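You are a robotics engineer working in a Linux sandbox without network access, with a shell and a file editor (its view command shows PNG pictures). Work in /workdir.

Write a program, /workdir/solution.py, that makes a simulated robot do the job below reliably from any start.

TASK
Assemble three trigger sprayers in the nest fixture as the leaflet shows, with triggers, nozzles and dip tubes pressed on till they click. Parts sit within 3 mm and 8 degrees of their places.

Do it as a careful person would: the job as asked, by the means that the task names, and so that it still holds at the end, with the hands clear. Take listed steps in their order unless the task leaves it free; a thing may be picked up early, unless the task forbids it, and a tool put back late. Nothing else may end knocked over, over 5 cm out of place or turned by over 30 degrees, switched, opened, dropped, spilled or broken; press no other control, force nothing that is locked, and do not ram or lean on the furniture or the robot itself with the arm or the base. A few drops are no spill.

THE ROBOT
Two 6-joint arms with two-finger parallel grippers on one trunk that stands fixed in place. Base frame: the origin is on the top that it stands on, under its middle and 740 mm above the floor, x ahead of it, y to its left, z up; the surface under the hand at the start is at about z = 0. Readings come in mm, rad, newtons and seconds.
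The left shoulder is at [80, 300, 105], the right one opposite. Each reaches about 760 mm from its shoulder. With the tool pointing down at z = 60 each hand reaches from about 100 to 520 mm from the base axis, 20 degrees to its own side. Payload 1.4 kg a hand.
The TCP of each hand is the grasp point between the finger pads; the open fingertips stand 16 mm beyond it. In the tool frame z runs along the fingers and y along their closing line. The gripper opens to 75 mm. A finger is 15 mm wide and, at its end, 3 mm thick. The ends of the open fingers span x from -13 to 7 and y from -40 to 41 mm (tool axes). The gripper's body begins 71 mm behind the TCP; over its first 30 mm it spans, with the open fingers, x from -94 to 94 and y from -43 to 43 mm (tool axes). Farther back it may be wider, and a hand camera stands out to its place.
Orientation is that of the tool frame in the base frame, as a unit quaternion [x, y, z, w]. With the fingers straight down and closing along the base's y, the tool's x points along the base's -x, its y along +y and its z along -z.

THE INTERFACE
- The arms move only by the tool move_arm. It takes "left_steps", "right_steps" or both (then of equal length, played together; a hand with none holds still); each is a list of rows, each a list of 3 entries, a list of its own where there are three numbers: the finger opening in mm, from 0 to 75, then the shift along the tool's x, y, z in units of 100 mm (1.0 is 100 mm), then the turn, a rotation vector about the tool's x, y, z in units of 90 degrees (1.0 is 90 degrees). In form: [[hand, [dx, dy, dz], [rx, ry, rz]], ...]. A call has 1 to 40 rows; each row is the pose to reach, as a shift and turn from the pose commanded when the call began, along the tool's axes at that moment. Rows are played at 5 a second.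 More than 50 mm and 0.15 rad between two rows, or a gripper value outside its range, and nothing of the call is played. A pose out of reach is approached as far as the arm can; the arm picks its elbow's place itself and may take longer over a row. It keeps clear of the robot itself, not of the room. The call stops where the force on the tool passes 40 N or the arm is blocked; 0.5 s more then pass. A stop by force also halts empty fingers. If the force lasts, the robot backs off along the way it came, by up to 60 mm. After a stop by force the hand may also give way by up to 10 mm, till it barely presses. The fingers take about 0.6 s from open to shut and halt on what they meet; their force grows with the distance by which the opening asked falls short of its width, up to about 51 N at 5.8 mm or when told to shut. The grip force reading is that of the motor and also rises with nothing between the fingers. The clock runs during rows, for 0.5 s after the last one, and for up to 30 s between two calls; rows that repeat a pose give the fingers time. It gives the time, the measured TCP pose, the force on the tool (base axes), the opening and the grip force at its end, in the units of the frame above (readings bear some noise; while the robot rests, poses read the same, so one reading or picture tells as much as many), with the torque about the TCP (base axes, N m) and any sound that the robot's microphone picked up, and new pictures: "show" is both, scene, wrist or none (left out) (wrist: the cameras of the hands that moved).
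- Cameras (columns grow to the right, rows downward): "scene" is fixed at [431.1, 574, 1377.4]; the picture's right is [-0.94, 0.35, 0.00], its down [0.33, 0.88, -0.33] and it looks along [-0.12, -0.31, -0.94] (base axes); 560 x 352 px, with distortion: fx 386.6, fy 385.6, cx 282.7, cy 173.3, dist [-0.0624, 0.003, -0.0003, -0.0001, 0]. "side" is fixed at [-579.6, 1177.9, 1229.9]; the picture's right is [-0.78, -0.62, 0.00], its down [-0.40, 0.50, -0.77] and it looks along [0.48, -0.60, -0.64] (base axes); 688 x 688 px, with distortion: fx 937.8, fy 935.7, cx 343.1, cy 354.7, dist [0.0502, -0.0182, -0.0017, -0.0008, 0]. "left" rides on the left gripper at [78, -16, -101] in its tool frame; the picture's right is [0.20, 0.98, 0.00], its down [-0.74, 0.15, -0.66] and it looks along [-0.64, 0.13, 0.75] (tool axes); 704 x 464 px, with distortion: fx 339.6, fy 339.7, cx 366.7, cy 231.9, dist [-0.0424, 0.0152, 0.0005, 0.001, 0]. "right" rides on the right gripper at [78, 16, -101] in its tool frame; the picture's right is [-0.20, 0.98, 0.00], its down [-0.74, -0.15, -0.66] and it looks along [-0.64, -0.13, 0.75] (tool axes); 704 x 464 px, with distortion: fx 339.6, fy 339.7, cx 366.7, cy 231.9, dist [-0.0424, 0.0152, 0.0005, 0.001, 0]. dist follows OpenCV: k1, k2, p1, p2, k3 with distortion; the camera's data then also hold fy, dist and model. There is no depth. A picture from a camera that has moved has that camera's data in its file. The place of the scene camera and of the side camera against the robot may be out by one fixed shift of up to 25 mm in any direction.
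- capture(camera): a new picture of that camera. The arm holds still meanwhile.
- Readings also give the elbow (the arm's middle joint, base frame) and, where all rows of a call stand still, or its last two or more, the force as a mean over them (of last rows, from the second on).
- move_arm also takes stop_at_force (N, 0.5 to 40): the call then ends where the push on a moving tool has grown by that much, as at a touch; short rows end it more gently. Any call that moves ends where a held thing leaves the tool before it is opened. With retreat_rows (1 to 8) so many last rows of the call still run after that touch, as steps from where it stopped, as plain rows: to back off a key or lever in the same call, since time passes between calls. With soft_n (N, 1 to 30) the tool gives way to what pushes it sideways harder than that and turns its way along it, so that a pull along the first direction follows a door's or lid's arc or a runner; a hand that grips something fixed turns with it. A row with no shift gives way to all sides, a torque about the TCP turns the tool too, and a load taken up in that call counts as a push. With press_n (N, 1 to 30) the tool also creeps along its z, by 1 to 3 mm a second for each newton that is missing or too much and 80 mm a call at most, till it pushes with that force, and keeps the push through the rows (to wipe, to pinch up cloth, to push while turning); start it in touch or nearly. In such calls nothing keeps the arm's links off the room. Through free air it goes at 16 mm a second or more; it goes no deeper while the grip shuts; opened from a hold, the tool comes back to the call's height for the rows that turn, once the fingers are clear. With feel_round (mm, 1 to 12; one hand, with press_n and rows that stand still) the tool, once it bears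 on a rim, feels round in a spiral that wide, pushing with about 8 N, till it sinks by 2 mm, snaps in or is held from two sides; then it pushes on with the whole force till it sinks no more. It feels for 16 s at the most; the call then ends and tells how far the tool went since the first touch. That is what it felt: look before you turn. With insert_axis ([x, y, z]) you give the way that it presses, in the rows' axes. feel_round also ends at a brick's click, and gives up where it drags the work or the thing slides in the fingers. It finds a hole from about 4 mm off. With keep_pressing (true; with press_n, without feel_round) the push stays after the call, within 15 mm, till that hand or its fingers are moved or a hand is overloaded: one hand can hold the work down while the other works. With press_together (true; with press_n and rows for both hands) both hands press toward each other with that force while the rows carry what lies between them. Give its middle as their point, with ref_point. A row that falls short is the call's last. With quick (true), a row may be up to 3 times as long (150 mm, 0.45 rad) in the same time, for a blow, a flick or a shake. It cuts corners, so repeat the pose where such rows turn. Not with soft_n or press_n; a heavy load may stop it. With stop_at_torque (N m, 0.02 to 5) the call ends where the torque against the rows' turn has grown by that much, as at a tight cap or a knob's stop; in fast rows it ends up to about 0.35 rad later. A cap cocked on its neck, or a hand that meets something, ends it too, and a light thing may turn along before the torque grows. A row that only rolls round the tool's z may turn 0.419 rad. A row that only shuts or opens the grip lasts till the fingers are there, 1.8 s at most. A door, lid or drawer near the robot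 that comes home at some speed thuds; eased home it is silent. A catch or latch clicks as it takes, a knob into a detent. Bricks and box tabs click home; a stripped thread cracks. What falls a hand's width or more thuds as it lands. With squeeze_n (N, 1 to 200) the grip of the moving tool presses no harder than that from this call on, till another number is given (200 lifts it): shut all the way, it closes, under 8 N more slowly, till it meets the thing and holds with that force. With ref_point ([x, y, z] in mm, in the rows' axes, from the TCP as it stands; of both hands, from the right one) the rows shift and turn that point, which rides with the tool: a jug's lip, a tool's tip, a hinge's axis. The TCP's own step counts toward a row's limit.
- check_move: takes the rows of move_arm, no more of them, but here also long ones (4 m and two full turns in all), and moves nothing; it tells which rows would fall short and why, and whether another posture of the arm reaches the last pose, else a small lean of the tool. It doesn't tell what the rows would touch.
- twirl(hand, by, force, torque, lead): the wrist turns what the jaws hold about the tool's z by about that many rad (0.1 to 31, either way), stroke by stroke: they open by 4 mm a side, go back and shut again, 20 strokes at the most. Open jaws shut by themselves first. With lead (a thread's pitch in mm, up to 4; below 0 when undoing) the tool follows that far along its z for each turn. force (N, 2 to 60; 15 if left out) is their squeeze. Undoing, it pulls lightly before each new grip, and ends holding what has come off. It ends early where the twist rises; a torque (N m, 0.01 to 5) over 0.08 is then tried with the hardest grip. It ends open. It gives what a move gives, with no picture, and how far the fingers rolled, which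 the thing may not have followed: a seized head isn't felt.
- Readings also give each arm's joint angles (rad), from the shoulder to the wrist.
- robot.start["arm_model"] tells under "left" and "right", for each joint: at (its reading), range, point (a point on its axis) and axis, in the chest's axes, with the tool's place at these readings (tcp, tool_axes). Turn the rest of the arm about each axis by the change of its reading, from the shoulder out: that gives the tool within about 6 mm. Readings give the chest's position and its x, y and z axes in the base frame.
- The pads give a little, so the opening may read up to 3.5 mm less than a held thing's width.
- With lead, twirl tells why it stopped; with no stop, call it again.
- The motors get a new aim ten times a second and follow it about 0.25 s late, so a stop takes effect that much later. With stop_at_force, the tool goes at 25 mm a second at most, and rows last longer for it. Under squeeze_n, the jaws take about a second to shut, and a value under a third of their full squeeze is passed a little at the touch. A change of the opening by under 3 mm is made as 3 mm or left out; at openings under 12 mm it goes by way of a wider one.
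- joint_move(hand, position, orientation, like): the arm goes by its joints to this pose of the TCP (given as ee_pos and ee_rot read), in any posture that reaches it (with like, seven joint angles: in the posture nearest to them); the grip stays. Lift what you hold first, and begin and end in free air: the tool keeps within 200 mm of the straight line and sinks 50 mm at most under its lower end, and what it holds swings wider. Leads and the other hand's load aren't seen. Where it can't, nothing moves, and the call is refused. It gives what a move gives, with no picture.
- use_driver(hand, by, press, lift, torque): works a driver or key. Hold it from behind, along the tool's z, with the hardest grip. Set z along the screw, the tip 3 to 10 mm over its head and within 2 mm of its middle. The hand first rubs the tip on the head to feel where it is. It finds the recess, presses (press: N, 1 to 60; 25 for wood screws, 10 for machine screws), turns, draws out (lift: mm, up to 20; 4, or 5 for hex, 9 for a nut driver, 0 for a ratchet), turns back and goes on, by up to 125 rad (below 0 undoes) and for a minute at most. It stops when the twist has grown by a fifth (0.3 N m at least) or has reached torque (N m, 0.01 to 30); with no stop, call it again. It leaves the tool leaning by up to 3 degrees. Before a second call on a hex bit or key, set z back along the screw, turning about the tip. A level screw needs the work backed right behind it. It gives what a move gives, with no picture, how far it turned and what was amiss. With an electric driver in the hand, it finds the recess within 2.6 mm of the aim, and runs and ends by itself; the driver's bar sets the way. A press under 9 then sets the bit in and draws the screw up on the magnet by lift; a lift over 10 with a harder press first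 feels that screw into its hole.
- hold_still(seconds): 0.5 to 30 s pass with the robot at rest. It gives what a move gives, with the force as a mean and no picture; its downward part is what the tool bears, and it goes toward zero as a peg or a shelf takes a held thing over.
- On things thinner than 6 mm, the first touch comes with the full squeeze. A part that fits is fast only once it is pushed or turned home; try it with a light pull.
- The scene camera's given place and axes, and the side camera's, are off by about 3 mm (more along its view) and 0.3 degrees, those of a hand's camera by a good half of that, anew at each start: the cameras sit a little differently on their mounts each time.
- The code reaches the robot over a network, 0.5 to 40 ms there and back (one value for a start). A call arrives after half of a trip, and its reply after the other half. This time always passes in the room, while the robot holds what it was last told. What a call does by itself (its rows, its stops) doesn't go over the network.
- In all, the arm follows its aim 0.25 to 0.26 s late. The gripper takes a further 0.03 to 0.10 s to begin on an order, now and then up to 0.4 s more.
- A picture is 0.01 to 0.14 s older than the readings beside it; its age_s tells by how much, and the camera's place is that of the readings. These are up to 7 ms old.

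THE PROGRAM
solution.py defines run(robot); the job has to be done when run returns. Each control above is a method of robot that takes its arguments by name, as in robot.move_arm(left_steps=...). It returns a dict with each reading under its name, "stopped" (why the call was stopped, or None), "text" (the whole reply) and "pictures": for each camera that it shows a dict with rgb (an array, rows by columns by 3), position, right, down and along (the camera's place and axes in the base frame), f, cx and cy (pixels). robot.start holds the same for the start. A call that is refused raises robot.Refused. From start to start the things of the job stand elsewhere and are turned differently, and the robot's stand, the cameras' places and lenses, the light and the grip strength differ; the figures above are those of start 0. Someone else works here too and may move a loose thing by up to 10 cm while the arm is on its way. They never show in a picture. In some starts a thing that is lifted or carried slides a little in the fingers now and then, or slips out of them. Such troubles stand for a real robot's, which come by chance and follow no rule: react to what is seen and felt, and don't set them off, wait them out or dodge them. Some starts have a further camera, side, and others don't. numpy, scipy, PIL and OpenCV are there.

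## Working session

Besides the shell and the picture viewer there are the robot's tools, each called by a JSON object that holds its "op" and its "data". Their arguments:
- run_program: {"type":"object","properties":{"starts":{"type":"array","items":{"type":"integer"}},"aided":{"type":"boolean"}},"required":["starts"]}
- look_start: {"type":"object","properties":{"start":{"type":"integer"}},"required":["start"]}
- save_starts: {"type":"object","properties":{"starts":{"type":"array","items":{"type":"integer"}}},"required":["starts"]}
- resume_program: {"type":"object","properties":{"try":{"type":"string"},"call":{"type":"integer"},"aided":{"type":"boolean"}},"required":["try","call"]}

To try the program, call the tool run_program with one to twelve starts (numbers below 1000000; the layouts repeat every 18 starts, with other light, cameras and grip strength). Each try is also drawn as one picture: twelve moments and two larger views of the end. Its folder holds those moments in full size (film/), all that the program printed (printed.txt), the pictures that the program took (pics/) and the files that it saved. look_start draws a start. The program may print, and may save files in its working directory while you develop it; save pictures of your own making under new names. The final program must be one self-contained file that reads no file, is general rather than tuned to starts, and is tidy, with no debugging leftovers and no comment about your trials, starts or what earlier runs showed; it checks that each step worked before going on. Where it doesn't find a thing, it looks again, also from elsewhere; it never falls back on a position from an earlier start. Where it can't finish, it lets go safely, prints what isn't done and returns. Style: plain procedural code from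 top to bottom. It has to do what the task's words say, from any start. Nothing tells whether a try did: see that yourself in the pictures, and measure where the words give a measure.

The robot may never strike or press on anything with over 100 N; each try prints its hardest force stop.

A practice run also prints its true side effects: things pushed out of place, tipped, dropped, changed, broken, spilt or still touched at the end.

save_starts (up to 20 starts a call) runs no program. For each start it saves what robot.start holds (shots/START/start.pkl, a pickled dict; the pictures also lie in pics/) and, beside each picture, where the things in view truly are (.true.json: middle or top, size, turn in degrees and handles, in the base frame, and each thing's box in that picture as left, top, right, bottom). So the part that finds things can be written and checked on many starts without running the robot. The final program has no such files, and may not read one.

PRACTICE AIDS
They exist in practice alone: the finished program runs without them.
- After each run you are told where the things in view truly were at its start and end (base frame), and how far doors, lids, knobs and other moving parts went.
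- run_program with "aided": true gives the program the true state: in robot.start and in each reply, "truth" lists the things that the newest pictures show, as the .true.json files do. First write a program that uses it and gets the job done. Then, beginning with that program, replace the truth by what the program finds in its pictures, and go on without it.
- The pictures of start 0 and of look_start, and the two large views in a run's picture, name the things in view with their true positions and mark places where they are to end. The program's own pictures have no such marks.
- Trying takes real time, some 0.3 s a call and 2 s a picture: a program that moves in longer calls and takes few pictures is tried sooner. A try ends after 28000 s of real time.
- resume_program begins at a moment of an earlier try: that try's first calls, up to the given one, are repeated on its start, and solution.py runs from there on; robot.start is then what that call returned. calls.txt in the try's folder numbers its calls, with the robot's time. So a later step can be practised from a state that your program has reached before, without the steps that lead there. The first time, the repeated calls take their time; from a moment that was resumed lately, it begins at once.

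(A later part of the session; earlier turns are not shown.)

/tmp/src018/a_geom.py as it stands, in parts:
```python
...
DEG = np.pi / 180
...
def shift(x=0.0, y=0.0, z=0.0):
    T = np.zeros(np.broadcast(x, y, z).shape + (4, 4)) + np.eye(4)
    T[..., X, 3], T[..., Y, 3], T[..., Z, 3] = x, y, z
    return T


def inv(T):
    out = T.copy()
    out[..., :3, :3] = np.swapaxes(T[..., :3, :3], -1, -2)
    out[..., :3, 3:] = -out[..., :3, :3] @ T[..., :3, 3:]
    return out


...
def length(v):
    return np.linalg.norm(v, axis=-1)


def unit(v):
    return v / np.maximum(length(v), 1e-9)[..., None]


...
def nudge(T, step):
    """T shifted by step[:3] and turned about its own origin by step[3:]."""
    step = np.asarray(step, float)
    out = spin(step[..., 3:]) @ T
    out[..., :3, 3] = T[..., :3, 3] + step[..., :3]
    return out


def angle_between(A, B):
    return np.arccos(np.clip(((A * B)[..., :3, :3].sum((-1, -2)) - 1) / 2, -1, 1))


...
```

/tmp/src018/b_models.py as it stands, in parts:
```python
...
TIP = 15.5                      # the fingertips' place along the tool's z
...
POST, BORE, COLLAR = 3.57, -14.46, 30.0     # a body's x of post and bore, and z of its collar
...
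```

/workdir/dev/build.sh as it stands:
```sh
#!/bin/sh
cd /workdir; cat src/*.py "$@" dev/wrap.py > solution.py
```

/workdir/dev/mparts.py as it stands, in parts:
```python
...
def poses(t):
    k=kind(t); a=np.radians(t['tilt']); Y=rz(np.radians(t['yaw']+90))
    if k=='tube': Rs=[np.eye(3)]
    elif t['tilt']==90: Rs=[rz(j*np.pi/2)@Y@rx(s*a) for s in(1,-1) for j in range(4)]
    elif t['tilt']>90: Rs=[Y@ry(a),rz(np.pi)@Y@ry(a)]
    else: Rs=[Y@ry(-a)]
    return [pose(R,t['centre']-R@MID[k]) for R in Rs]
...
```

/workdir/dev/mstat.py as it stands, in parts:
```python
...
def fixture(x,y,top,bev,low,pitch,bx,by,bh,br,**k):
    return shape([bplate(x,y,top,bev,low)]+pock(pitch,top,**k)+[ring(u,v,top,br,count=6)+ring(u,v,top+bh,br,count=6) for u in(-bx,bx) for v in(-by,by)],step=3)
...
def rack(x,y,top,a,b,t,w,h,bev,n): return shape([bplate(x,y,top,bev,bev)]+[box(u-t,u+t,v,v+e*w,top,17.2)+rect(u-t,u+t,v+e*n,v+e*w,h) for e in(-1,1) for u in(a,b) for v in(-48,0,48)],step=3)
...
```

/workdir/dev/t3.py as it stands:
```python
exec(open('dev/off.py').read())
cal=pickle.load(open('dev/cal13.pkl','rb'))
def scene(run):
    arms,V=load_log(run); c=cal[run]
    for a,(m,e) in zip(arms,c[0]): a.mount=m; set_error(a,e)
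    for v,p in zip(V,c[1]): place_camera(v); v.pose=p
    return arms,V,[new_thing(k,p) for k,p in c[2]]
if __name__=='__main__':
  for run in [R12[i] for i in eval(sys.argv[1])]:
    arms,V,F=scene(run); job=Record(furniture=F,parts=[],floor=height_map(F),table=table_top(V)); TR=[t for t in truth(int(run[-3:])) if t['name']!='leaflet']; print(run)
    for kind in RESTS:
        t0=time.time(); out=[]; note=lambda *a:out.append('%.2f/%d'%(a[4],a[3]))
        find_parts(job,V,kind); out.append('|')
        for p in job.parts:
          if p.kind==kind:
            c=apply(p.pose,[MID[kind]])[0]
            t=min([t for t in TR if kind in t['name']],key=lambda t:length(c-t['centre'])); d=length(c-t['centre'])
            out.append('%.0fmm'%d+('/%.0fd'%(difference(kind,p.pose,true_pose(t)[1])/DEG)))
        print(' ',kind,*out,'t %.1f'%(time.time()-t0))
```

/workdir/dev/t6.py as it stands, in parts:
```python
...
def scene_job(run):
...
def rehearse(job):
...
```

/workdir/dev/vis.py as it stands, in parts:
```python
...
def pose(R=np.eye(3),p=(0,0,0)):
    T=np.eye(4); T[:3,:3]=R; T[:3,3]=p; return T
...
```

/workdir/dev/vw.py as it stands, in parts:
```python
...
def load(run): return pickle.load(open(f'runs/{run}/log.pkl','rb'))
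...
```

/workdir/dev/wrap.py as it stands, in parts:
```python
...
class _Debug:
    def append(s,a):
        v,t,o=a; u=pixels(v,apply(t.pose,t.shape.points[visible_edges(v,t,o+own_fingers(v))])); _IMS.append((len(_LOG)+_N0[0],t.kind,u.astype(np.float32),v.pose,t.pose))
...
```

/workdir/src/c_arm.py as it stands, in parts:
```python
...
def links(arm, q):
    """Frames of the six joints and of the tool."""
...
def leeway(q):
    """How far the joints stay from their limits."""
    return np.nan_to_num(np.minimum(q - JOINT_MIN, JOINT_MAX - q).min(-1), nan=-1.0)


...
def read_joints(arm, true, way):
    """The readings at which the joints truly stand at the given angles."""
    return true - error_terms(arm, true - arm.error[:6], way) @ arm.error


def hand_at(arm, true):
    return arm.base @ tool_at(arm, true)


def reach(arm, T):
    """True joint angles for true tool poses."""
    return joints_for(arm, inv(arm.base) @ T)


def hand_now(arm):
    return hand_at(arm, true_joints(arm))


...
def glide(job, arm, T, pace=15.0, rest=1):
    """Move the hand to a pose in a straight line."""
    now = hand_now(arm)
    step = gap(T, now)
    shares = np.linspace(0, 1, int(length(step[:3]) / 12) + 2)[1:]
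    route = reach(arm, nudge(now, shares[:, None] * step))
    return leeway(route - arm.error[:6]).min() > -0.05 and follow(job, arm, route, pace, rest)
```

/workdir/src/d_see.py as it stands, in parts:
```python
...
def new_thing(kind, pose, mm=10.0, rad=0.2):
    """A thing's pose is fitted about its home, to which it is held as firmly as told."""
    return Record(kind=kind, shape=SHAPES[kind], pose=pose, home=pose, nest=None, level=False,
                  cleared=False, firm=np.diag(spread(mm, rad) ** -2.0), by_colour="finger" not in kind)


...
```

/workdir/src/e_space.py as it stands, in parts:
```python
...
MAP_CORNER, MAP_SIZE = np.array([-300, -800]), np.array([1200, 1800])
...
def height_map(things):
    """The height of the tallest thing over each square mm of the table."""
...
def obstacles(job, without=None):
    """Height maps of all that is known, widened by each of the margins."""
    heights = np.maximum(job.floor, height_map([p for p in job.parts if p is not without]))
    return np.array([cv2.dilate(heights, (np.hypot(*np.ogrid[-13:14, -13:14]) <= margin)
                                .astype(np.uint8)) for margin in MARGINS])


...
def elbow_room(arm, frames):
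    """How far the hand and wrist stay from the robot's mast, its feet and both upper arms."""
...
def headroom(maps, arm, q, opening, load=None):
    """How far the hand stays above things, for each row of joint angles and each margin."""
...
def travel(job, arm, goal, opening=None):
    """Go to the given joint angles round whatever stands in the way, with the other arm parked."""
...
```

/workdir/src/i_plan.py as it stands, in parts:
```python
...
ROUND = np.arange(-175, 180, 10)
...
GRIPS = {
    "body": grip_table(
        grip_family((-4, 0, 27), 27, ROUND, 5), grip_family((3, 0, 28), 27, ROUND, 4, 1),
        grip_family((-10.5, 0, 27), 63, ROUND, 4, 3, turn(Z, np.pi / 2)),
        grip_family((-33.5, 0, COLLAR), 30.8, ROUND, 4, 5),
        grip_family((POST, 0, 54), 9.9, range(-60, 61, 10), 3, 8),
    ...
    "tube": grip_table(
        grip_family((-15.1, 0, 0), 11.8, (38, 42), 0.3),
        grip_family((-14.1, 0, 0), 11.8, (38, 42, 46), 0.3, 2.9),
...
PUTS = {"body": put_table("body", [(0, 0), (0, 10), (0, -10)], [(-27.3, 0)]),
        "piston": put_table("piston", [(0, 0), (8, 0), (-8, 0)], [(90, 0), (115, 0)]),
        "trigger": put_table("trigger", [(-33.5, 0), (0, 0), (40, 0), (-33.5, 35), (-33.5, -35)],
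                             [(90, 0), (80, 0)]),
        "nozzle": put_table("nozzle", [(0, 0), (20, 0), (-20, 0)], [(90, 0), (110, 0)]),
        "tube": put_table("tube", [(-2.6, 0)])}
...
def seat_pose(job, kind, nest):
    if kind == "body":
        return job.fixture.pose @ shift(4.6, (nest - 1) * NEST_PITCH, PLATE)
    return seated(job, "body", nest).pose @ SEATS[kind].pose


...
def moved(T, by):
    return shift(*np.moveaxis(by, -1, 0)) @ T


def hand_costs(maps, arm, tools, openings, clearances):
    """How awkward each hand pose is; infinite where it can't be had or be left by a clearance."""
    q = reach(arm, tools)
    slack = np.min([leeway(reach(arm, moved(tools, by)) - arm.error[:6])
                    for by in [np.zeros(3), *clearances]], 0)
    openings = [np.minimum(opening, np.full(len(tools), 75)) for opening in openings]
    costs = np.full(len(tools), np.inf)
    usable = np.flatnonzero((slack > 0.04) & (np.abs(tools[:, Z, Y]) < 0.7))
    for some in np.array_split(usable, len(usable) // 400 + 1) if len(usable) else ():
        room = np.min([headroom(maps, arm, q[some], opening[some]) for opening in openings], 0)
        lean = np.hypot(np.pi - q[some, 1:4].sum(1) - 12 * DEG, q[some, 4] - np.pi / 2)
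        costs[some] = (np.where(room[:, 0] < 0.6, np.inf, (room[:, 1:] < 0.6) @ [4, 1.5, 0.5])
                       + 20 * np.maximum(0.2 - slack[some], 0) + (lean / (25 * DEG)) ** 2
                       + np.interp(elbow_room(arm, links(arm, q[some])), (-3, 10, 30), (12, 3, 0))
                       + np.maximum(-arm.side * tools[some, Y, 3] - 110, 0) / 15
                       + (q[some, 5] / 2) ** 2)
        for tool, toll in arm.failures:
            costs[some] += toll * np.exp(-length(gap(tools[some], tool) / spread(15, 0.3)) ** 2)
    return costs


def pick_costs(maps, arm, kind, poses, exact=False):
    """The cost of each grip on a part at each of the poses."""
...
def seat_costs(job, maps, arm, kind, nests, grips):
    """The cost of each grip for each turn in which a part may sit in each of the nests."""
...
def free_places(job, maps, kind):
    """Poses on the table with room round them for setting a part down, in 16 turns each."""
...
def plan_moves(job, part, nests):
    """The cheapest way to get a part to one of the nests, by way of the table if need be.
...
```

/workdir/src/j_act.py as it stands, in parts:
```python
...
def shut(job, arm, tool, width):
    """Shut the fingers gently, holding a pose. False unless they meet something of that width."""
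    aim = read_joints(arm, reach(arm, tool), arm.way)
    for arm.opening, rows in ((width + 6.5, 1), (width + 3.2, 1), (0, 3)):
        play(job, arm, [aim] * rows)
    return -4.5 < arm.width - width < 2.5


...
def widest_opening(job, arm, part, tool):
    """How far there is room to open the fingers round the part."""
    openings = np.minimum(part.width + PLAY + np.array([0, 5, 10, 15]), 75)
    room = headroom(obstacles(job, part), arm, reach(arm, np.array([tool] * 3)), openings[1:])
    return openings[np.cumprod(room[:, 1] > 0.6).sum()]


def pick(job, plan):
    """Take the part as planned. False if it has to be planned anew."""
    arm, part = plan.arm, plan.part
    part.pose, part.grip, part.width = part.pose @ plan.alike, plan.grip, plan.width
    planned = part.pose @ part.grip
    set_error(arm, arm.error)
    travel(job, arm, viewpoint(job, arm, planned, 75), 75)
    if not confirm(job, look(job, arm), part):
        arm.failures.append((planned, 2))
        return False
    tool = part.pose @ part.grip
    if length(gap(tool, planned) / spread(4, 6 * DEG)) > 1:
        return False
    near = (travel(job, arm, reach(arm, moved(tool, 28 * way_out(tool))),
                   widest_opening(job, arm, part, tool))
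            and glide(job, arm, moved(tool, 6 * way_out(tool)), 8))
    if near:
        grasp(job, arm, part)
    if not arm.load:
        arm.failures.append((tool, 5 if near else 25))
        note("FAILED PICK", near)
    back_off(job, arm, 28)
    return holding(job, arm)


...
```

```bash
cd /workdir; cat > /tmp/d.py <<'EOF'
import sys; sys.argv=['x','[]']
exec(open('dev/t6.py').read())
for i in (0,8,2,6):
    job=scene_job(R12[i]); print('fixture',job.fixture.pose[:2,3])
    job.parts=[]
    for kind in ('body','piston','trigger','nozzle','tube'):
        if kind in('trigger','tube'):
          for arm in job.arms:
            c=seat_costs(job,obstacles(job),arm,kind,[0,1,2],GRIPS[kind]); print(' ',kind,arm.name,c.min((1,2)),np.isfinite(c).sum((1,2)),end=' ')
            g=c.min(1).argmin(1); T=np.array([seat_pose(job,kind,n)@GRIPS[kind].poses[g[n]] for n in range(3)]); q=reach(arm,T); print('room',elbow_room(arm,links(arm,q)).round(),'slack',leeway(q-arm.error[:6]))
        for n in range(3): q=new_thing(kind,seat_pose(job,kind,n)); q.nest=n; job.parts.append(q)
    job=scene_job(R12[i]); rack=[t for t in job.furniture if t.kind=='rack'][0]
    print('  tubes on rack',[(inv(rack.pose)@p.pose)[:3,3].round(1) for p in job.parts if p.kind=='tube'])
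EOF
OMP_NUM_THREADS=1 python3 /tmp/d.py
```

```text
fixture [426.3   98.82]
  trigger left [6.46 6.1  6.04] [12 14 14] room [165. 165. 165.] slack [0.46 0.35 0.44]
  trigger right [ 6.5   8.31 16.71] [12  8  4] room [165. 165. 130.] slack [0.43 0.68 0.58]
  tube left [3.66 3.44 3.21] [5 5 5] room [165. 158. 126.] slack [0.94 0.99 0.8 ]
  tube right [3.73 3.89  inf] [5 5 0] room [165. 139.  nan] slack [ 0.91  0.67 -1.  ]
  tubes on rack [array([ 64. , -47.5,  20. ]), array([63.8,  0.5, 20.1]), array([63.5, 48.5, 20.1])]
fixture [426.62  99.81]
  trigger left [6.48 6.11 6.04] [12 14 16] room [165. 165. 165.] slack [0.48 0.38 0.47]
  trigger right [ 7.1   8.27 16.75] [12  8  4] room [165. 165. 148.] slack [0.62 0.62 0.65]
  tube left [3.71 3.48 3.25] [5 5 5] room [165. 157. 125.] slack [0.95 0.98 0.79]
  tube right [3.68 3.85  inf] [5 5 0] room [165. 155.  nan] slack [ 0.86  0.62 -1.  ]
  tubes on rack [array([ 63.6, -47.5,  20.1]), array([63.4,  0.4, 20.1]), array([63.3, 48.2, 20.1])]
fixture [376.63 149.87]
  trigger left [6.19 6.09 6.02] [16 16 18] room [165. 159. 123.] slack [0.51 0.59 0.63]
  trigger right [ 6.69 11.28   inf] [12  8  0] room [165.  94.  nan] slack [ 0.48  0.57 -1.  ]
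  tube left [3.74 3.45 3.14] [5 5 5] room [127. 100.  41.] slack [0.93 0.68 0.54]
  tube right [4.08 6.88  inf] [10 10  0] room [132.  59.  nan] slack [ 0.83  0.56 -1.  ]
  tubes on rack [array([ 63.6, -47.6,  20.1]), array([63.4,  0.4, 20.1]), array([63.4, 48.3, 20.1])]
fixture [426.73  50.12]
  trigger left [6.55 6.17 6.08] [12 14 16] room [165. 163. 165.] slack [0.48 0.44 0.56]
  trigger right [ 6.46  7.25 11.58] [14 10  6] room [157. 165. 151.] slack [0.35 0.65 0.78]
  tube left [3.82 3.62 3.37] [5 5 5] room [165. 162. 141.] slack [0.93 1.08 0.83]
  tube right [3.68 3.87 5.7 ] [5 5 5] room [165. 165. 113.] slack [1.04 0.87 0.58]
  tubes on rack [array([ 63.9, -47.3,  20.1]), array([63.8,  0.6, 20. ]), array([63.9, 48.7, 20. ])]
```

```bash
cd /workdir; cat > /tmp/d.py <<'EOF'
import sys; sys.argv=['x','[]']
exec(open('dev/t6.py').read())
ims=[]
for i,at in ((0,(209,10)),(8,(249,20))):
    job=scene_job(R12[i]); p=min(job.parts,key=lambda p:length(p.pose[:2,3]-at)); print(p.kind,p.pose[:3].round(2))
    job.parts=[q for q in job.parts if q.kind not in('body','piston')]
    maps=obstacles(job,p)
    for arm in job.arms:
        c=pick_costs(maps,arm,'trigger',p.pose[None],True)[0]; T=p.pose@GRIPS['trigger'].poses; ok=T[:,2,2]<-.55; q=reach(arm,T[ok])
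        print(arm.name,c.min(),'\n slack',leeway(q-arm.error[:6])[:22],'\n elbow',elbow_room(arm,links(arm,q)).round()[:22],'\n room',headroom(maps,arm,np.nan_to_num(q),26.7)[:22,0].round(1))
    x,y=(np.array(at)-MAP_CORNER); h=height_map(job.furniture+job.parts)[x-120:x+120,y-120:y+120][::-1,::-1]; ims.append(cv2.resize(np.clip(h.astype(int)*6+40*(h>0),0,255).astype(np.uint8),None,fx=2,fy=2))
cv2.imwrite('view/a.png',np.hstack(ims))
EOF
OMP_NUM_THREADS=1 python3 /tmp/d.py
```

```text
piston [[ -0.86  -0.5    0.   152.25]
 [  0.5   -0.86   0.    11.04]
 [  0.     0.     1.    -0.01]]
left 0.696975065032854 
 slack [ 0.07  0.52  0.04  0.65 -0.01  0.79 -0.08  0.82 -0.16  0.66 -0.24  0.5  -0.33  0.34 -0.42  0.17 -0.51 -0.01 -0.6  -0.19 -0.7  -0.39] 
 elbow [-19.  19. -13.  20.  -6.  23.   4.  29.  15.  42.  29.  60.  43.  80.  59.  90.  76.  94.  92.  83. 101.  61.] 
 room [-113.7  -21.9  -85.8    0.9  -71.9    1.5  -43.6    2.3  -24.7    3.3    3.7    3.7    2.7    2.7    1.8    1.9    1.1    1.2    0.6  -14.5  -21.1  -28.1]
right 1.441461255987567 
 slack [ 0.14 -0.08  0.27  0.07  0.38  0.2   0.47  0.32  0.55  0.42  0.61  0.52  0.63  0.61  0.54  0.7   0.45  0.7   0.33  0.68  0.19  0.62] 
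 elbow [-27.  -1. -24.  11. -19.  26. -11.  42.  -0.  60.  12.  77.  27.  86.  44.  92.  60.  96.  73. 100.  78. 103.] 
 room [-113.7  -21.9  -85.8    0.9  -71.9    1.5  -43.6    2.3  -24.7    3.3    3.7    3.7    2.7    2.7    1.8    1.9    1.1    1.2    0.6  -14.5  -21.1  -28.1]
trigger [[  0.01   1.    -0.01 237.72]
 [ -0.83   0.02   0.55  71.87]
 [  0.55   0.     0.84   4.87]]
left 0.19372928664828365 
 slack [-0.34 -0.77 -0.16 -0.69  0.02 -0.6   0.19 -0.51  0.36 -0.42  0.52 -0.33  0.67 -0.25  0.82 -0.17  0.75 -0.1   0.61 -0.04  0.48 -0.01] 
 elbow [ 26. 103.  53. 119.  77. 128.  95. 128. 107. 113. 113. 100. 106.  88.  91.  79.  80.  73.  74.  70.  72.  62.] 
 room [-25.6 -16.8  -5.    4.3   4.9   4.8   5.6   5.5   6.4   6.4   7.3   7.3   7.1   7.1   6.1   6.2   5.3   5.4   4.7   4.8   4.2 -15.8]
right 0.13908647002128716 
 slack [-0.55  0.76 -0.49  0.93 -0.47  1.1  -0.46  0.85 -0.48  0.6  -0.51  0.34 -0.55  0.05 -0.6  -1.   -0.66 -1.   -1.   -1.   -1.   -1.  ] 
 elbow [104. 136. 121. 142. 136. 137. 139. 122. 142. 109. 147.  98. 133.  89. 117.  nan 102.  nan  nan  nan  nan  nan] 
 room [-25.6 -16.8  -5.    4.3   4.9   4.8   5.6   5.5   6.4   6.4   7.3   7.3   7.1   7.1   6.1 168.2   5.3 168.2 168.2 168.2 168.2 168.2]
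```

View /workdir/view/a.png

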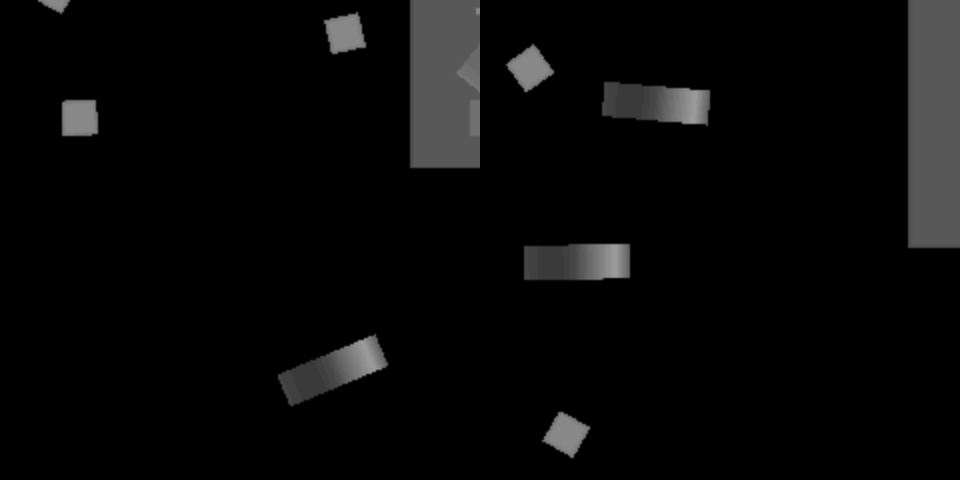

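```bash
cd /workdir; cat > /tmp/d.py <<'EOF'
import sys; sys.argv=['x','[]']
exec(open('dev/t6.py').read())
job=scene_job(R12[8])
_nm=next_move
def next_move(job,loose,nests):
    pl=plan_moves(job,loose[0],nests)
    if np.isinf(pl.cost):
        p=loose[0]; maps=obstacles(job,p); print(p.pose[:3],nests,[(q.kind,q.pose[:3,3].round()) for q in job.parts])
        for arm in job.arms:
            print(pick_costs(maps,arm,p.kind,p.pose[None],True).min(),seat_costs(job,maps,arm,p.kind,nests,GRIPS[p.kind]).min())
        arm=job.arms[0]; T=seat_pose(job,p.kind,nests[0])@GRIPS[p.kind].poses[:72]; ok=T[:,2,2]<-.7; q=reach(arm,T[ok]); print(headroom(maps,arm,np.nan_to_num(q),16.7)[:,0].round(1))
        sys.exit()
    return _nm(job,loose,nests)
rehearse(job)
EOF
OMP_NUM_THREADS=1 python3 /tmp/d.py
```

```text
bod L0 L1 l13(14>15) R1 t5 | pis L2 R2 R10 t2 | [[  0.66   0.61  -0.44 288.87]
 [ -0.51   0.79   0.33 167.74]
 [  0.55   0.     0.83   4.88]] [0] [('body', array([431., 100.,  16.])), ('body', array([431., 185.,  16.])), ('body', array([431.,  15.,  16.])), ('tube', array([338., 288.,  20.])), ('tube', array([338., 335.,  20.])), ('tube', array([338., 383.,  20.])), ('trigger', array([289., 168.,   5.])), ('trigger', array([435., 185.,  64.])), ('trigger', array([435., 100.,  64.])), ('nozzle', array([334., 114.,   0.])), ('nozzle', array([151.,  96.,   0.])), ('nozzle', array([ 110., -145.,    0.])), ('piston', array([417., 185.,  51.])), ('piston', array([417.,  15.,  51.])), ('piston', array([417., 100.,  51.]))]
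0.04250049405811369 6.480627273821168
inf 7.101970925100011
[168.2 168.2 168.2 168.2 168.2 168.2 168.2   4.  168.2   4.4   3.4   3.5   2.6   2.6   1.9   2.    1.4   0.8]
```

```bash
cd /workdir; cat > /tmp/d.py <<'EOF'
import sys; sys.argv=['x','[]']
exec(open('dev/t6.py').read())
job=scene_job(R12[8]); job.parts=[]
for kind in ('body','piston'):
    for n in range(3): q=new_thing(kind,seat_pose(job,kind,n)); q.nest=n; job.parts.append(q)
maps=obstacles(job); G=GRIPS['trigger']
name=lambda g:'%d:%d%s'%(g//72,(ROUND-2)[g%72//2],'ab'[g%2])
for arm in job.arms:
    c=seat_costs(job,maps,arm,'trigger',[0,1,2],G)[:,0]
    for n in range(3): print(arm.name,n,['%s=%.0f'%(name(g),c[n,g]) for g in np.flatnonzero(np.isfinite(c[n]))if g<72])
    c=pick_costs(maps,arm,'trigger',free_places(job,maps,'trigger')@PUTS['trigger'].poses[0]).min(0); print(' table',['%s=%.0f'%(name(g),c[g]) for g in np.flatnonzero(np.isfinite(c)) if g<72])
print(free_places(job,maps,'trigger')[::16,:2,3])
EOF
OMP_NUM_THREADS=1 python3 /tmp/d.py
```

```text
left 0 ['0:23a=6', '0:33a=7', '0:43a=8', '0:53a=10', '0:63a=11', '0:73a=14']
left 1 ['0:13a=6', '0:23a=6', '0:33a=7', '0:43a=8', '0:53a=9', '0:63a=11', '0:73a=13']
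left 2 ['0:3a=9', '0:13a=6', '0:23a=6', '0:33a=7', '0:43a=8', '0:53a=9', '0:63a=11', '0:73a=13']
 table ['0:-77b=2', '0:-67a=3', '0:-67b=1', '0:-57a=2', '0:-57b=0', '0:-47a=1', '0:-47b=0', '0:-37a=0', '0:-37b=0', '0:-27a=0', '0:-27b=1', '0:-17a=0', '0:-17b=1', '0:-7a=0', '0:-7b=2', '0:3a=1', '0:3b=3', '0:13a=2']
right 0 ['0:23a=7', '0:33a=7', '0:43a=8', '0:53a=9', '0:63a=11', '0:73a=14']
right 1 ['0:43a=8', '0:53a=10', '0:63a=12', '0:73a=14']
right 2 ['0:63a=17', '0:73a=19']
 table ['0:-77b=2', '0:-67a=2', '0:-67b=1', '0:-57a=2', '0:-57b=0', '0:-47a=1', '0:-47b=0', '0:-37a=0', '0:-37b=0', '0:-27a=0', '0:-27b=1', '0:-17a=0', '0:-17b=1', '0:-7a=0', '0:-7b=2', '0:3a=1', '0:3b=3', '0:13a=2']
[[ 210.   20.]
 [ 150.  -50.]
 [ 140.   80.]
 [ 270.   90.]
 [ 200.  150.]
 [ 160. -140.]
 [ 300.    0.]
 [  70. -110.]
 [ 290.  180.]
 [  50.  120.]]
```

```bash
cd /workdir; python3 - <<'EOF'
def sub(f,a,b,n=1):
    s=open(f).read(); assert s.count(a)==n,(f,a,s.count(a)); open(f,'w').write(s.replace(a,b))
sub('src/c_arm.py','''def hand_now(arm):''','''def stretch(arm, T):
    """True joint angles for a pose, leaning it outward about the fingertips if the arm is short."""
    tips = T @ shift(z=TIP)
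    axis = unit(np.cross(tips[:3, 3] - [60, 300 * arm.side, 0], [0, 0, 1]))
    leans = np.outer(np.arange(0, 10, 0.25) * DEG, [0, 0, 0, *axis])
    q = reach(arm, nudge(tips, leans) @ shift(z=-TIP))
    return q[np.isfinite(q).all(1).argmax()]


def hand_now(arm):''')
sub('src/c_arm.py','''    route = reach(arm, nudge(now, shares[:, None] * step))''','''    route = np.array([stretch(arm, nudge(now, share * step)) for share in shares])''')
sub('src/j_act.py','travel(job, arm, reach(arm,','travel(job, arm, stretch(arm,',3)
sub('src/j_act.py','read_joints(arm, reach(arm, tool), arm.way)','read_joints(arm, stretch(arm, tool), arm.way)')
sub('src/j_act.py','reach(arm, np.array([tool] * 3))','[stretch(arm, tool)] * 3')
sub('src/i_plan.py','''def hand_costs(maps, arm, tools, openings, clearances):
    """How awkward each hand pose is; infinite where it can't be had or be left by a clearance."""
    q = reach(arm, tools)
    slack = np.min([leeway(reach(arm, moved(tools, by)) - arm.error[:6])
                    for by in [np.zeros(3), *clearances]], 0)
''','''def hand_costs(maps, arm, tools, openings, clearances):
    """How awkward each hand pose is; infinite where it can't be had or be left by a clearance."""
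    q = reach(arm, tools)
    slack = np.min([leeway(4 * reach(arm, moved(tools, by / 4)) - 3 * q - arm.error[:6])
                    for by in [np.zeros(3), *clearances]], 0)
''')
sub('src/i_plan.py','(-15.1, 0, 0)','(-14.8, 0, 0)')
EOF
cat > /tmp/d.py <<'EOF'
import sys; sys.argv=['x','[]']
exec(open('dev/t6.py').read())
for i in (0,8,6):
  job=scene_job(R12[i]); T=[p for p in job.parts if p.kind=='tube']
  print('tubes',[np.min([pick_costs(obstacles(job,p),arm,'tube',p.pose[None],True)[0,:4] for arm in job.arms]).round(1) for p in T])
  for y in (85,100):
    job.parts=[]; job.fixture.pose[1,3]=y; job.floor=height_map(job.furniture)
    for kind in ('body','piston'):
        for n in range(3): q=new_thing(kind,seat_pose(job,kind,n)); q.nest=n; job.parts.append(q)
    maps=obstacles(job); G=GRIPS['trigger']
    name=lambda g:'%d%s'%((ROUND-2)[g%72//2],'ab'[g%2])
    for arm in job.arms:
        c=seat_costs(job,maps,arm,'trigger',[0],G)[:,0]
        print(y,arm.name,['%s=%.0f'%(name(g),c[0,g]) for g in np.flatnonzero(np.isfinite(c[0]))if g<72][:3],end=' ')
    print()
EOF
OMP_NUM_THREADS=1 python3 /tmp/d.py
```

```text
tubes [np.float64(3.9), np.float64(8.5), np.float64(7.2)]
85 left ['23a=6', '33a=7', '43a=8'] 85 right ['23a=6', '33a=7', '43a=8'] 
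100 left ['23a=6', '33a=7', '43a=8'] 100 right ['23a=7', '33a=7', '43a=8'] 
tubes [np.float64(4.4), np.float64(9.2), np.float64(7.2)]
85 left ['23a=7', '33a=7', '43a=8'] 85 right ['23a=6', '33a=7', '43a=8'] 
100 left ['23a=6', '33a=7', '43a=8'] 100 right ['23a=7', '33a=7', '43a=8'] 
tubes [np.float64(4.1), np.float64(14.8), np.float64(15.1)]
85 left ['13a=7', '23a=7', '33a=7'] 85 right ['13a=9', '23a=7', '33a=7'] 
100 left ['13a=6', '23a=6', '33a=7'] 100 right ['23a=7', '33a=7', '43a=8'] 
```

```bash
cd /workdir; cat > /tmp/d.py <<'EOF'
import sys; sys.argv=['x','[]']
exec(open('dev/t6.py').read())
for i in (0,8,6):
  job=scene_job(R12[i]); arm=job.arms[0]; G=GRIPS['trigger']; g=2*list(ROUND-2).index(13)
  for y in (0,15,50):
    out=[]
    for h in (0,9,22,35):
        T=shift(431.1+POST,y,63.7+h)@G.poses[g]; q=stretch(arm,T); out.append('%.1f(%.2f)'%(angle_between(hand_at(arm,q),T)/DEG,q[2]))
    print(y,*out,end=' | ')
  print()
import json
for s in range(18):
    f=glob.glob('shots/%d/pics/*scene.true.json'%s)+glob.glob('shots/%d/*scene.true.json'%s)
    if s==0: print(f, glob.glob('shots/0/*'))
EOF
OMP_NUM_THREADS=1 python3 /tmp/d.py; python3 - <<'EOF'
import pickle,numpy as np
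for f in ('dev/cal13.pkl','dev/cal1.pkl'):
    c=pickle.load(open('/workdir/'+f,'rb'))
    for run,v in c.items():
        try: p=[p for k,p in v[2] if k=='fixture'][0]
        except Exception: p=v[2]
        print(int(run[-3:])%18,np.round(np.array(p)[:2,3]),end='; ')
    print()
EOF
```

```text
0 0.0(0.62) 0.0(0.53) 1.2(0.50) 2.8(0.50) | 15 0.0(0.77) 0.0(0.70) 0.0(0.58) 0.8(0.49) | 50 0.0(0.99) 0.0(0.94) 0.0(0.87) 0.0(0.78) | 
0 0.0(0.65) 0.0(0.56) 1.0(0.51) 2.5(0.50) | 15 0.0(0.78) 0.0(0.72) 0.0(0.61) 0.5(0.50) | 50 0.0(1.01) 0.0(0.96) 0.0(0.89) 0.0(0.80) | 
0 0.0(0.89) 0.0(0.83) 0.0(0.74) 0.0(0.62) | 15 0.0(0.98) 0.0(0.94) 0.0(0.86) 0.0(0.77) | 50 0.0(1.17) 0.0(1.13) 0.0(1.06) 0.0(0.99) | 
['shots/0/pics/000_scene.true.json'] ['shots/0/start.pkl', 'shots/0/pics']
0 [426.  99.]; 1 [377. 101.]; 3 [377. 150.]; 5 [427. 300.]; 6 [427. 200.]; 11 [426. 200.]; 12 [427.  50.]; 13 [427. 150.]; 14 [427. 100.]; 17 [427. 150.]; 
2 [424. 202.]; 4 [381. 145.]; 5 [434. 304.]; 7 [434.  97.]; 8 [380.  98.]; 9 [434. 157.]; 10 [433.  96.]; 15 [328. 102.]; 16 [428. 195.]; 
```

```bash
cd /workdir; python3 - <<'EOF'
def sub(f,a,b,n=1):
    s=open(f).read(); assert s.count(a)==n,(f,a,s.count(a)); open(f,'w').write(s.replace(a,b))
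sub('src/c_arm.py','''q[np.isfinite(q).all(1).argmax()]''','''q[np.minimum(leeway(q - arm.error[:6]), 0.03).argmax()]''')
sub('src/i_plan.py','''leeway(4 * reach(arm, moved(tools, by / 4)) - 3 * q - arm.error[:6])''','''leeway(reach(arm, moved(tools, by / 4)) - arm.error[:6])''')
EOF
cat > /tmp/d.py <<'EOF'
import sys; sys.argv=['x','[]']
exec(open('dev/t6.py').read())
for i in (0,8,6):
  job=scene_job(R12[i]); arm=job.arms[0]; G=GRIPS['trigger']; g=2*list(ROUND-2).index(13); print('off4',arm.error[3]/DEG)
  for y in (0,15,50):
    out=[]
    for h in (0,9,22,35):
        T=shift(431.1+POST,y,63.7+h)@G.poses[g]; q=stretch(arm,T); out.append('%.1f(%.2f)'%(angle_between(hand_at(arm,q),T)/DEG,leeway(read_joints(arm,q,np.zeros(6)))))
    print(y,*out,end=' | ')
  print()
print([ (scene_job(r).arms[k].error[3]/DEG).round(1) for r in R12 for k in (0,1)])
EOF
OMP_NUM_THREADS=1 python3 /tmp/d.py
```

```text
off4 -2.0156043854706884
0 0.0(0.09) 0.3(0.05) 1.8(0.05) 3.3(0.04) | 15 0.0(0.16) 0.0(0.11) 0.2(0.04) 1.8(0.04) | 50 0.0(0.26) 0.0(0.22) 0.0(0.16) 0.0(0.09) | 
off4 -1.0376157137001285
0 0.0(0.12) 0.0(0.06) 1.2(0.04) 2.8(0.04) | 15 0.0(0.19) 0.0(0.14) 0.0(0.06) 1.3(0.04) | 50 0.0(0.29) 0.0(0.25) 0.0(0.19) 0.0(0.12) | 
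off4 5.059409821237656
0 0.0(0.32) 0.0(0.28) 0.0(0.21) 0.0(0.12) | 15 0.0(0.36) 0.0(0.32) 0.0(0.26) 0.0(0.19) | 50 0.0(0.44) 0.0(0.41) 0.0(0.35) 0.0(0.29) | 
[np.float64(-2.0), np.float64(0.5), np.float64(-1.6), np.float64(4.3), np.float64(3.4), np.float64(5.7), np.float64(1.2), np.float64(-2.5), np.float64(0.8), np.float64(0.5), np.float64(-0.4), np.float64(-1.2), np.float64(5.1), np.float64(2.9), np.float64(3.2), np.float64(2.4), np.float64(-1.0), np.float64(-3.5), np.float64(4.4), np.float64(0.8)]
```

```bash
cd /workdir; sed -i 's|moved(tools, by / 4)|moved(tools, by / 6)|' src/i_plan.py; export OMP_NUM_THREADS=1; timeout 550 python3 dev/t6.py 'range(0,5)' > /tmp/a.txt 2>&1 & timeout 550 python3 dev/t6.py 'range(5,10)' > /tmp/b.txt 2>&1; wait; cat /tmp/a.txt /tmp/b.txt | sed 's/ t[0-9]* |/ |/g'; dev/build.sh; python3 -c "import ast;ast.parse(open('solution.py').read())"
```

```text
s0 bod L0 L4 l13(14>15) R0 | pis L2 R3 R9 | tri L8 r26(6>6) L8 r35(-36>-36) L10 | noz L2 L2 L3 | tub L7 L10* L11* | 
s1 bod L0 l15(14>15) L2 MISSING | pis L2 R2 L2 | tri L13 r19(13>13) L7 r21(13>13) L8 | noz R2 L3 MISSING | tub l23(9>12) L5 l25(10>12) L5 l26(0>2) L5 | 
s3 bod L1 L1 L3 | pis L2 L2 R2 | tri L7 L10 L16 | noz L2 R4 L17 | tub L11* l25(0>2) L5 l25(0>2) L5 | 
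s5 bod l17(17>35) L2 l25(-25>-24) L0 l39(42/-27>50) L0 | pis L1 L2 L2 | tri L7 l18(26>-6) L5 l20(23>23) L5 | noz L3 L3 L8 | tub L7 L10* L11 | 
s6 bod L1 L4 l15(15>15) L2 | pis L2 L2 L2 | tri L5 r15(13>13) L3 r22(-16>-16) L4 | noz L2 L2 L4 | tub L9* L10* L10* | 
s11 bod ASIDE(nozzle@356,98) L1 l14(4>4) L1 l14(4>4) L1 | pis L1 L2 L8 | tri L6 r18(6>6) L5 r21(-3>-3) L7 | noz L2 L2 L2 | tub L9* L10* L10* | 
s12 bod L1 L1 l13(4>4) R0 | pis L2 R2 R2 | tri R17 l20(6>6) L7 r25(-3>-3) L8 | noz L2 L2 R2 | tub L7 L18 L19 | 
s13 bod R4 L6 l16(-24>-24) L0 | pis L2 L2 R3 | tri r20(3>3) L7 l21(-3>-3) L7 l22(-3>-3) L8 | noz L2 R3 L4 | tub L7 L9 L20* | 
s14 bod L0 L1 l13(14>15) R0 | pis L2 R2 R7 | tri L8 L11 L14 | noz L2 L3 L11 | tub L8 L10* L12* | 
s17 bod L0 L1 l14(-2>24) R1 | pis R2 L2 r18(-20>-20) L2 | tri L15 r21(6>6) L8 l23(-6>-6) L10 | noz L2 L2 R5 | tub L9 L10* L19 | 
```

{"op": "run_program", "data": {"starts": [20,22,23,26,27,34], "aided": true}}

```text
start 20: the program ran to its end; ended at 1032 s after 643 calls; force stops 0; side effects: none; picture: runs/020_start20/film.png
truly, at the start (base frame, mm): sprayer body middle [166.0, 508.0, 35.0], turned -42.0 degrees; pump piston middle [465.0, -107.0, 10.0], turned 174.0 degrees; sprayer body middle [230.0, 282.0, 35.0], turned 20.0 degrees; sprayer body middle [306.0, 611.0, 35.0], turned 151.0 degrees; blue trigger middle [534.0, -183.0, 7.0], turned 23.0 degrees; blue nozzle middle [254.0, -221.0, 8.0], turned -73.0 degrees; dip tube middle [285.0, 484.0, 20.0], turned -90.0 degrees; blue trigger middle [496.0, 113.0, 7.0], turned 23.0 degrees; blue nozzle middle [315.0, -113.0, 16.0], turned -35.0 degrees; dip tube middle [285.0, 436.0, 20.0], turned -90.0 degrees; blue trigger middle [93.0, -134.0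, 7.0], turned -107.0 degrees; blue nozzle middle [281.0, -158.0, 16.0], turned 136.0 degrees; dip tube middle [285.0, 388.0, 20.0], turned -90.0 degrees; leaflet middle [645.0, 150.0, 133.0], turned -94.0 degrees
truly, at the end (base frame, mm): sprayer body middle [422.0, 285.0, 51.0], turned -90.0 degrees; pump piston middle [417.0, 199.0, 61.0], turned -120.0 degrees; sprayer body middle [422.0, 199.0, 51.0], turned -90.0 degrees; pump piston middle [418.0, 115.0, 61.0], turned 90.0 degrees; sprayer body middle [422.0, 115.0, 51.0], turned -91.0 degrees; pump piston middle [417.0, 285.0, 61.0], turned -104.0 degrees; blue trigger middle [420.0, 285.0, 76.0], turned -90.0 degrees; blue nozzle middle [254.0, -221.0, 8.0], turned -73.0 degrees; dip tube middle [344.0, 200.0, 45.0], turned -91.0 degrees; blue trigger middle [496.0, 113.0, 7.0], turned 23.0 degrees; blue nozzle middle [435.0, 285.0, 84.0], turned -1.0 degrees; dip tube middle [344.0, 285.0, 45.0], turned -90.0 degrees; blue trigger middle [420.0, 200.0, 76.0], turned -91.0 degrees; blue nozzle middle [435.0, 199.0, 84.0], turned 179.0 degrees; dip tube middle [285.0, 388.0, 20.0], turned -90.0 degrees
Not done: the sprayer in nest 1 lacks its trigger, nozzle, tube.
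calls 643 pics 140 cpu 79 FORGET:297,377,390 FAILED:262 RETRY:183,191,591,621 SLID:157 PUT ASIDE:157,592 MAKE ROOM:446 out of reach:262 STOP:296,389,564,577,590

start 22: the program ran to its end; ended at 1636 s after 985 calls; force stops 0; side effects: none; picture: runs/020_start22/film.png
truly, at the start (base frame, mm): sprayer body middle [193.0, 194.0, 35.0], turned 82.0 degrees; pump piston middle [403.0, -111.0, 10.0], turned -17.0 degrees; sprayer body middle [580.0, 448.0, 35.0], turned -163.0 degrees; pump piston middle [294.0, 147.0, 10.0], turned 35.0 degrees; sprayer body middle [269.0, 568.0, 35.0], turned -120.0 degrees; pump piston middle [150.0, 16.0, 10.0], turned 165.0 degrees; blue trigger middle [233.0, -252.0, 8.0], turned 154.0 degrees; blue nozzle middle [240.0, 115.0, 8.0], turned -79.0 degrees; dip tube middle [235.0, 434.0, 20.0], turned -90.0 degrees; blue trigger middle [102.0, 40.0, 7.0], turned 89.0 degrees; blue nozzle middle [107.0, -72.0, 8.0], turned 61.0 degrees; dip tube middle [235.0, 386.0, 20.0], turned -90.0 degrees; blue trigger middle [280.0, -138.0, 19.0], turned 139.0 degrees; blue nozzle middle [438.0, -28.0, 8.0], turned 18.0 degrees; dip tube middle [235.0, 338.0, 20.0], turned -90.0 degrees; leaflet middle [586.0, 47.0, 133.0], turned -92.0 degrees
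truly, at the end (base frame, mm): sprayer body middle [372.0, 65.0, 51.0], turned -90.0 degrees; pump piston middle [367.0, 65.0, 61.0], turned 47.0 degrees; sprayer body middle [372.0, 149.0, 51.0], turned -90.0 degrees; pump piston middle [367.0, 150.0, 61.0], turned 75.0 degrees; sprayer body middle [372.0, 234.0, 51.0], turned -90.0 degrees; pump piston middle [367.0, 234.0, 61.0], turned -92.0 degrees; blue trigger middle [370.0, 65.0, 76.0], turned -91.0 degrees; blue nozzle middle [385.0, 234.0, 84.0], turned -1.0 degrees; dip tube middle [294.0, 234.0, 45.0], turned -90.0 degrees; blue trigger middle [370.0, 150.0, 76.0], turned -91.0 degrees; blue nozzle middle [385.0, 65.0, 84.0], turned 180.0 degrees; dip tube middle [294.0, 149.0, 45.0], turned -90.0 degrees; blue trigger middle [370.0, 235.0, 76.0], turned -90.0 degrees; blue nozzle middle [385.0, 150.0, 84.0], turned -1.0 degrees; dip tube middle [294.0, 65.0, 45.0], turned -90.0 degrees
calls 985 pics 219 cpu 150 FORGET:93,134,316,396,559,633 FAILED:854 RETRY:260,269,277,456,488,498,622 SLID:233,256,263,265,272,274,280,282,306,373,394,459,493,501,503 PUT ASIDE:233,306,373,394,459,623,698 MAKE ROOM:686 STOP:133,395,558

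start 23: the program ran to its end; ended at 1240 s after 791 calls; force stops 0; side effects: none; picture: runs/020_start23/film.png
truly, at the start (base frame, mm): sprayer body middle [370.0, 694.0, 34.0], turned 99.0 degrees; pump piston middle [285.0, 356.0, 10.0], turned -92.0 degrees; sprayer body middle [564.0, 571.0, 32.0], turned 177.0 degrees; pump piston middle [485.0, 130.0, 10.0], turned -118.0 degrees; sprayer body middle [167.0, 312.0, 35.0], turned -147.0 degrees; pump piston middle [327.0, 193.0, 10.0], turned -133.0 degrees; blue trigger middle [106.0, -22.0, 7.0], turned 116.0 degrees; blue nozzle middle [242.0, 176.0, 8.0], turned -134.0 degrees; dip tube middle [285.0, 584.0, 20.0], turned -90.0 degrees; blue trigger middle [561.0, 6.0, 7.0], turned 36.0 degrees; blue nozzle middle [289.0, -198.0, 8.0], turned 114.0 degrees; dip tube middle [285.0, 536.0, 20.0], turned -90.0 degrees; blue trigger middle [352.0, 263.0, 11.0], turned 75.0 degrees; blue nozzle middle [246.0, 74.0, 16.0], turned -132.0 degrees; dip tube middle [285.0, 488.0, 20.0], turned -90.0 degrees; leaflet middle [639.0, 280.0, 133.0], turned -87.0 degrees
truly, at the end (base frame, mm): sprayer body middle [422.0, 300.0, 51.0], turned -90.0 degrees; pump piston middle [417.0, 216.0, 61.0], turned 180.0 degrees; sprayer body middle [422.0, 385.0, 51.0], turned -89.0 degrees; pump piston middle [417.0, 385.0, 61.0], turned -62.0 degrees; sprayer body middle [422.0, 215.0, 51.0], turned -90.0 degrees; pump piston middle [417.0, 300.0, 61.0], turned -114.0 degrees; blue trigger middle [420.0, 300.0, 76.0], turned -90.0 degrees; blue nozzle middle [435.0, 215.0, 84.0], turned -91.0 degrees; dip tube middle [344.0, 384.0, 45.0], turned -90.0 degrees; blue trigger middle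 [420.0, 385.0, 76.0], turned -90.0 degrees; blue nozzle middle [435.0, 385.0, 84.0], turned -180.0 degrees; dip tube middle [344.0, 300.0, 45.0], turned -90.0 degrees; blue trigger middle [420.0, 215.0, 76.0], turned -90.0 degrees; blue nozzle middle [435.0, 300.0, 84.0], turned -90.0 degrees; dip tube middle [344.0, 215.0, 45.0], turned -90.0 degrees
calls 791 pics 169 cpu 104 FAILED:576,719,730,741 RETRY:661 SLID:223,244 PUT ASIDE:223,244,662 STOP:647,660

start 26: the program ran to its end; ended at 1039 s after 661 calls; force stops 0; side effects: none; picture: runs/020_start26/film.png
truly, at the start (base frame, mm): sprayer body middle [153.0, 113.0, 15.0], turned -154.0 degrees; pump piston middle [445.0, -137.0, 10.0], turned 95.0 degrees; sprayer body middle [310.0, 178.0, 32.0], turned 4.0 degrees; pump piston middle [234.0, 59.0, 10.0], turned 164.0 degrees; sprayer body middle [224.0, 182.0, 35.0], turned -115.0 degrees; pump piston middle [293.0, 15.0, 10.0], turned 90.0 degrees; blue trigger middle [233.0, -30.0, 7.0], turned 60.0 degrees; blue nozzle middle [36.0, -88.0, 8.0], turned -179.0 degrees; dip tube middle [235.0, 384.0, 20.0], turned -90.0 degrees; blue trigger middle [208.0, 108.0, 7.0], turned 125.0 degrees; blue nozzle middle [404.0, -114.0, 8.0], turned -156.0 degrees; dip tube middle [235.0, 336.0, 20.0], turned -90.0 degrees; blue trigger middle [304.0, -163.0, 15.0], turned -147.0 degrees; blue nozzle middle [281.0, 89.0, 8.0], turned 72.0 degrees; dip tube middle [235.0, 288.0, 20.0], turned -90.0 degrees; leaflet middle [585.0, 158.0, 133.0], turned -85.0 degrees
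truly, at the end (base frame, mm): sprayer body middle [372.0, 100.0, 51.0], turned -90.0 degrees; pump piston middle [367.0, 100.0, 61.0], turned -30.0 degrees; sprayer body middle [372.0, 14.0, 51.0], turned -90.0 degrees; pump piston middle [368.0, 15.0, 61.0], turned 118.0 degrees; sprayer body middle [372.0, 185.0, 51.0], turned -90.0 degrees; pump piston middle [367.0, 184.0, 61.0], turned 153.0 degrees; blue trigger middle [370.0, 14.0, 76.0], turned -89.0 degrees; blue nozzle middle [385.0, 100.0, 84.0], turned -90.0 degrees; dip tube middle [294.0, 185.0, 45.0], turned -90.0 degrees; blue trigger middle [370.0, 185.0, 76.0], turned -90.0 degrees; blue nozzle middle [385.0, 14.0, 84.0], turned -180.0 degrees; dip tube middle [294.0, 14.0, 45.0], turned -90.0 degrees; blue trigger middle [370.0, 100.0, 76.0], turned -90.0 degrees; blue nozzle middle [385.0, 185.0, 84.0], turned 180.0 degrees; dip tube middle [294.0, 100.0, 45.0], turned -90.0 degrees
calls 661 pics 147 cpu 73 FORGET:131 FAILED:128 RETRY:540

start 27: the program ran to its end; ended at 1283 s after 771 calls; force stops 0; side effects: none; picture: runs/020_start27/film.png
truly, at the start (base frame, mm): sprayer body middle [299.0, 554.0, 35.0], turned 2.0 degrees; pump piston middle [361.0, -269.0, 10.0], turned 33.0 degrees; sprayer body middle [220.0, 507.0, 32.0], turned 2.0 degrees; sprayer body middle [299.0, 175.0, 35.0], turned 112.0 degrees; pump piston middle [472.0, -103.0, 10.0], turned 174.0 degrees; blue trigger middle [261.0, -250.0, 8.0], turned 157.0 degrees; blue nozzle middle [374.0, -143.0, 16.0], turned -153.0 degrees; dip tube middle [285.0, 434.0, 20.0], turned -90.0 degrees; blue trigger middle [155.0, 120.0, 7.0], turned 101.0 degrees; blue nozzle middle [281.0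, 80.0, 8.0], turned -120.0 degrees; dip tube middle [285.0, 386.0, 20.0], turned -90.0 degrees; blue trigger middle [514.0, -267.0, 7.0], turned -32.0 degrees; blue nozzle middle [435.0, -108.0, 9.0], turned 76.0 degrees; dip tube middle [285.0, 338.0, 20.0], turned -90.0 degrees; leaflet middle [620.0, 123.0, 133.0], turned -83.0 degrees
truly, at the end (base frame, mm): sprayer body middle [421.0, 235.0, 51.0], turned -89.0 degrees; pump piston middle [418.0, 66.0, 61.0], turned 21.0 degrees; sprayer body middle [422.0, 150.0, 51.0], turned -90.0 degrees; pump piston middle [417.0, 235.0, 61.0], turned -131.0 degrees; sprayer body middle [422.0, 66.0, 51.0], turned -90.0 degrees; pump piston middle [418.0, 150.0, 61.0], turned -103.0 degrees; blue trigger middle [420.0, 150.0, 76.0], turned -91.0 degrees; blue nozzle middle [436.0, 66.0, 84.0], turned -179.0 degrees; dip tube middle [338.0, 239.0, 13.0], turned -129.0 degrees; blue trigger middle [421.0, 66.0, 76.0], turned -90.0 degrees; blue nozzle middle [435.0, 235.0, 84.0], turned -90.0 degrees; dip tube middle [344.0, 150.0, 45.0], turned -90.0 degrees; blue trigger middle [420.0, 235.0, 76.0], turned -89.0 degrees; blue nozzle middle [435.0, 150.0, 84.0], turned 90.0 degrees; dip tube middle [344.0, 234.0, 45.0], turned -89.0 degrees
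Not done: the sprayer in nest 1 lacks its tube.
calls 771 pics 175 cpu 117 FORGET:325,661,770 FAILED:629,687,727,767 SLID:159,234,257 PUT ASIDE:159,234,257,448 MAKE ROOM:437,770 STOP:324,655

start 34: the program ran to its end; ended at 1439 s after 899 calls; force stops 0; side effects: none; picture: runs/020_start34/film.png
truly, at the start (base frame, mm): sprayer body middle [593.0, 563.0, 35.0], turned 168.0 degrees; pump piston middle [346.0, 247.0, 10.0], turned 63.0 degrees; sprayer body middle [140.0, 479.0, 35.0], turned 20.0 degrees; pump piston middle [563.0, 22.0, 10.0], turned 118.0 degrees; sprayer body middle [280.0, 184.0, 35.0], turned -21.0 degrees; pump piston middle [157.0, -38.0, 10.0], turned 161.0 degrees; blue trigger middle [299.0, -209.0, 6.0], turned 68.0 degrees; blue nozzle middle [180.0, -2.0, 8.0], turned 31.0 degrees; dip tube middle [285.0, 484.0, 20.0], turned -90.0 degrees; blue trigger middle [384.0, -287.0, 7.0], turned -61.0 degrees; blue nozzle middle [500.0, -71.0, 8.0], turned 176.0 degrees; dip tube middle [285.0, 436.0, 20.0], turned -90.0 degrees; blue trigger middle [101.0, -159.0, 7.0], turned -2.0 degrees; blue nozzle middle [309.0, 76.0, 8.0], turned -62.0 degrees; dip tube middle [285.0, 388.0, 20.0], turned -90.0 degrees; leaflet middle [608.0, 265.0, 133.0], turned -90.0 degrees
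truly, at the end (base frame, mm): sprayer body middle [422.0, 115.0, 51.0], turned -90.0 degrees; pump piston middle [417.0, 285.0, 61.0], turned 91.0 degrees; sprayer body middle [422.0, 285.0, 51.0], turned -90.0 degrees; pump piston middle [417.0, 115.0, 61.0], turned 32.0 degrees; sprayer body middle [422.0, 200.0, 51.0], turned -90.0 degrees; pump piston middle [417.0, 200.0, 61.0], turned -61.0 degrees; blue trigger middle [420.0, 199.0, 76.0], turned -90.0 degrees; blue nozzle middle [435.0, 200.0, 84.0], turned 90.0 degrees; dip tube middle [344.0, 285.0, 45.0], turned -90.0 degrees; blue trigger middle [420.0, 285.0, 76.0], turned -89.0 degrees; blue nozzle middle [435.0, 115.0, 84.0], turned 179.0 degrees; dip tube middle [344.0, 199.0, 45.0], turned -90.0 degrees; blue trigger middle [420.0, 115.0, 76.0], turned -90.0 degrees; blue nozzle middle [435.0, 285.0, 84.0], turned 0.0 degrees; dip tube middle [344.0, 115.0, 45.0], turned -90.0 degrees
calls 899 pics 194 cpu 110 FORGET:807 FAILED:640,651,742,856 RETRY:342,349,671,680,721,876 SLID:183,204,225,316,540 PUT ASIDE:183,204,225,316,540,722 out of reach:523 STOP:695,708,720,801
```

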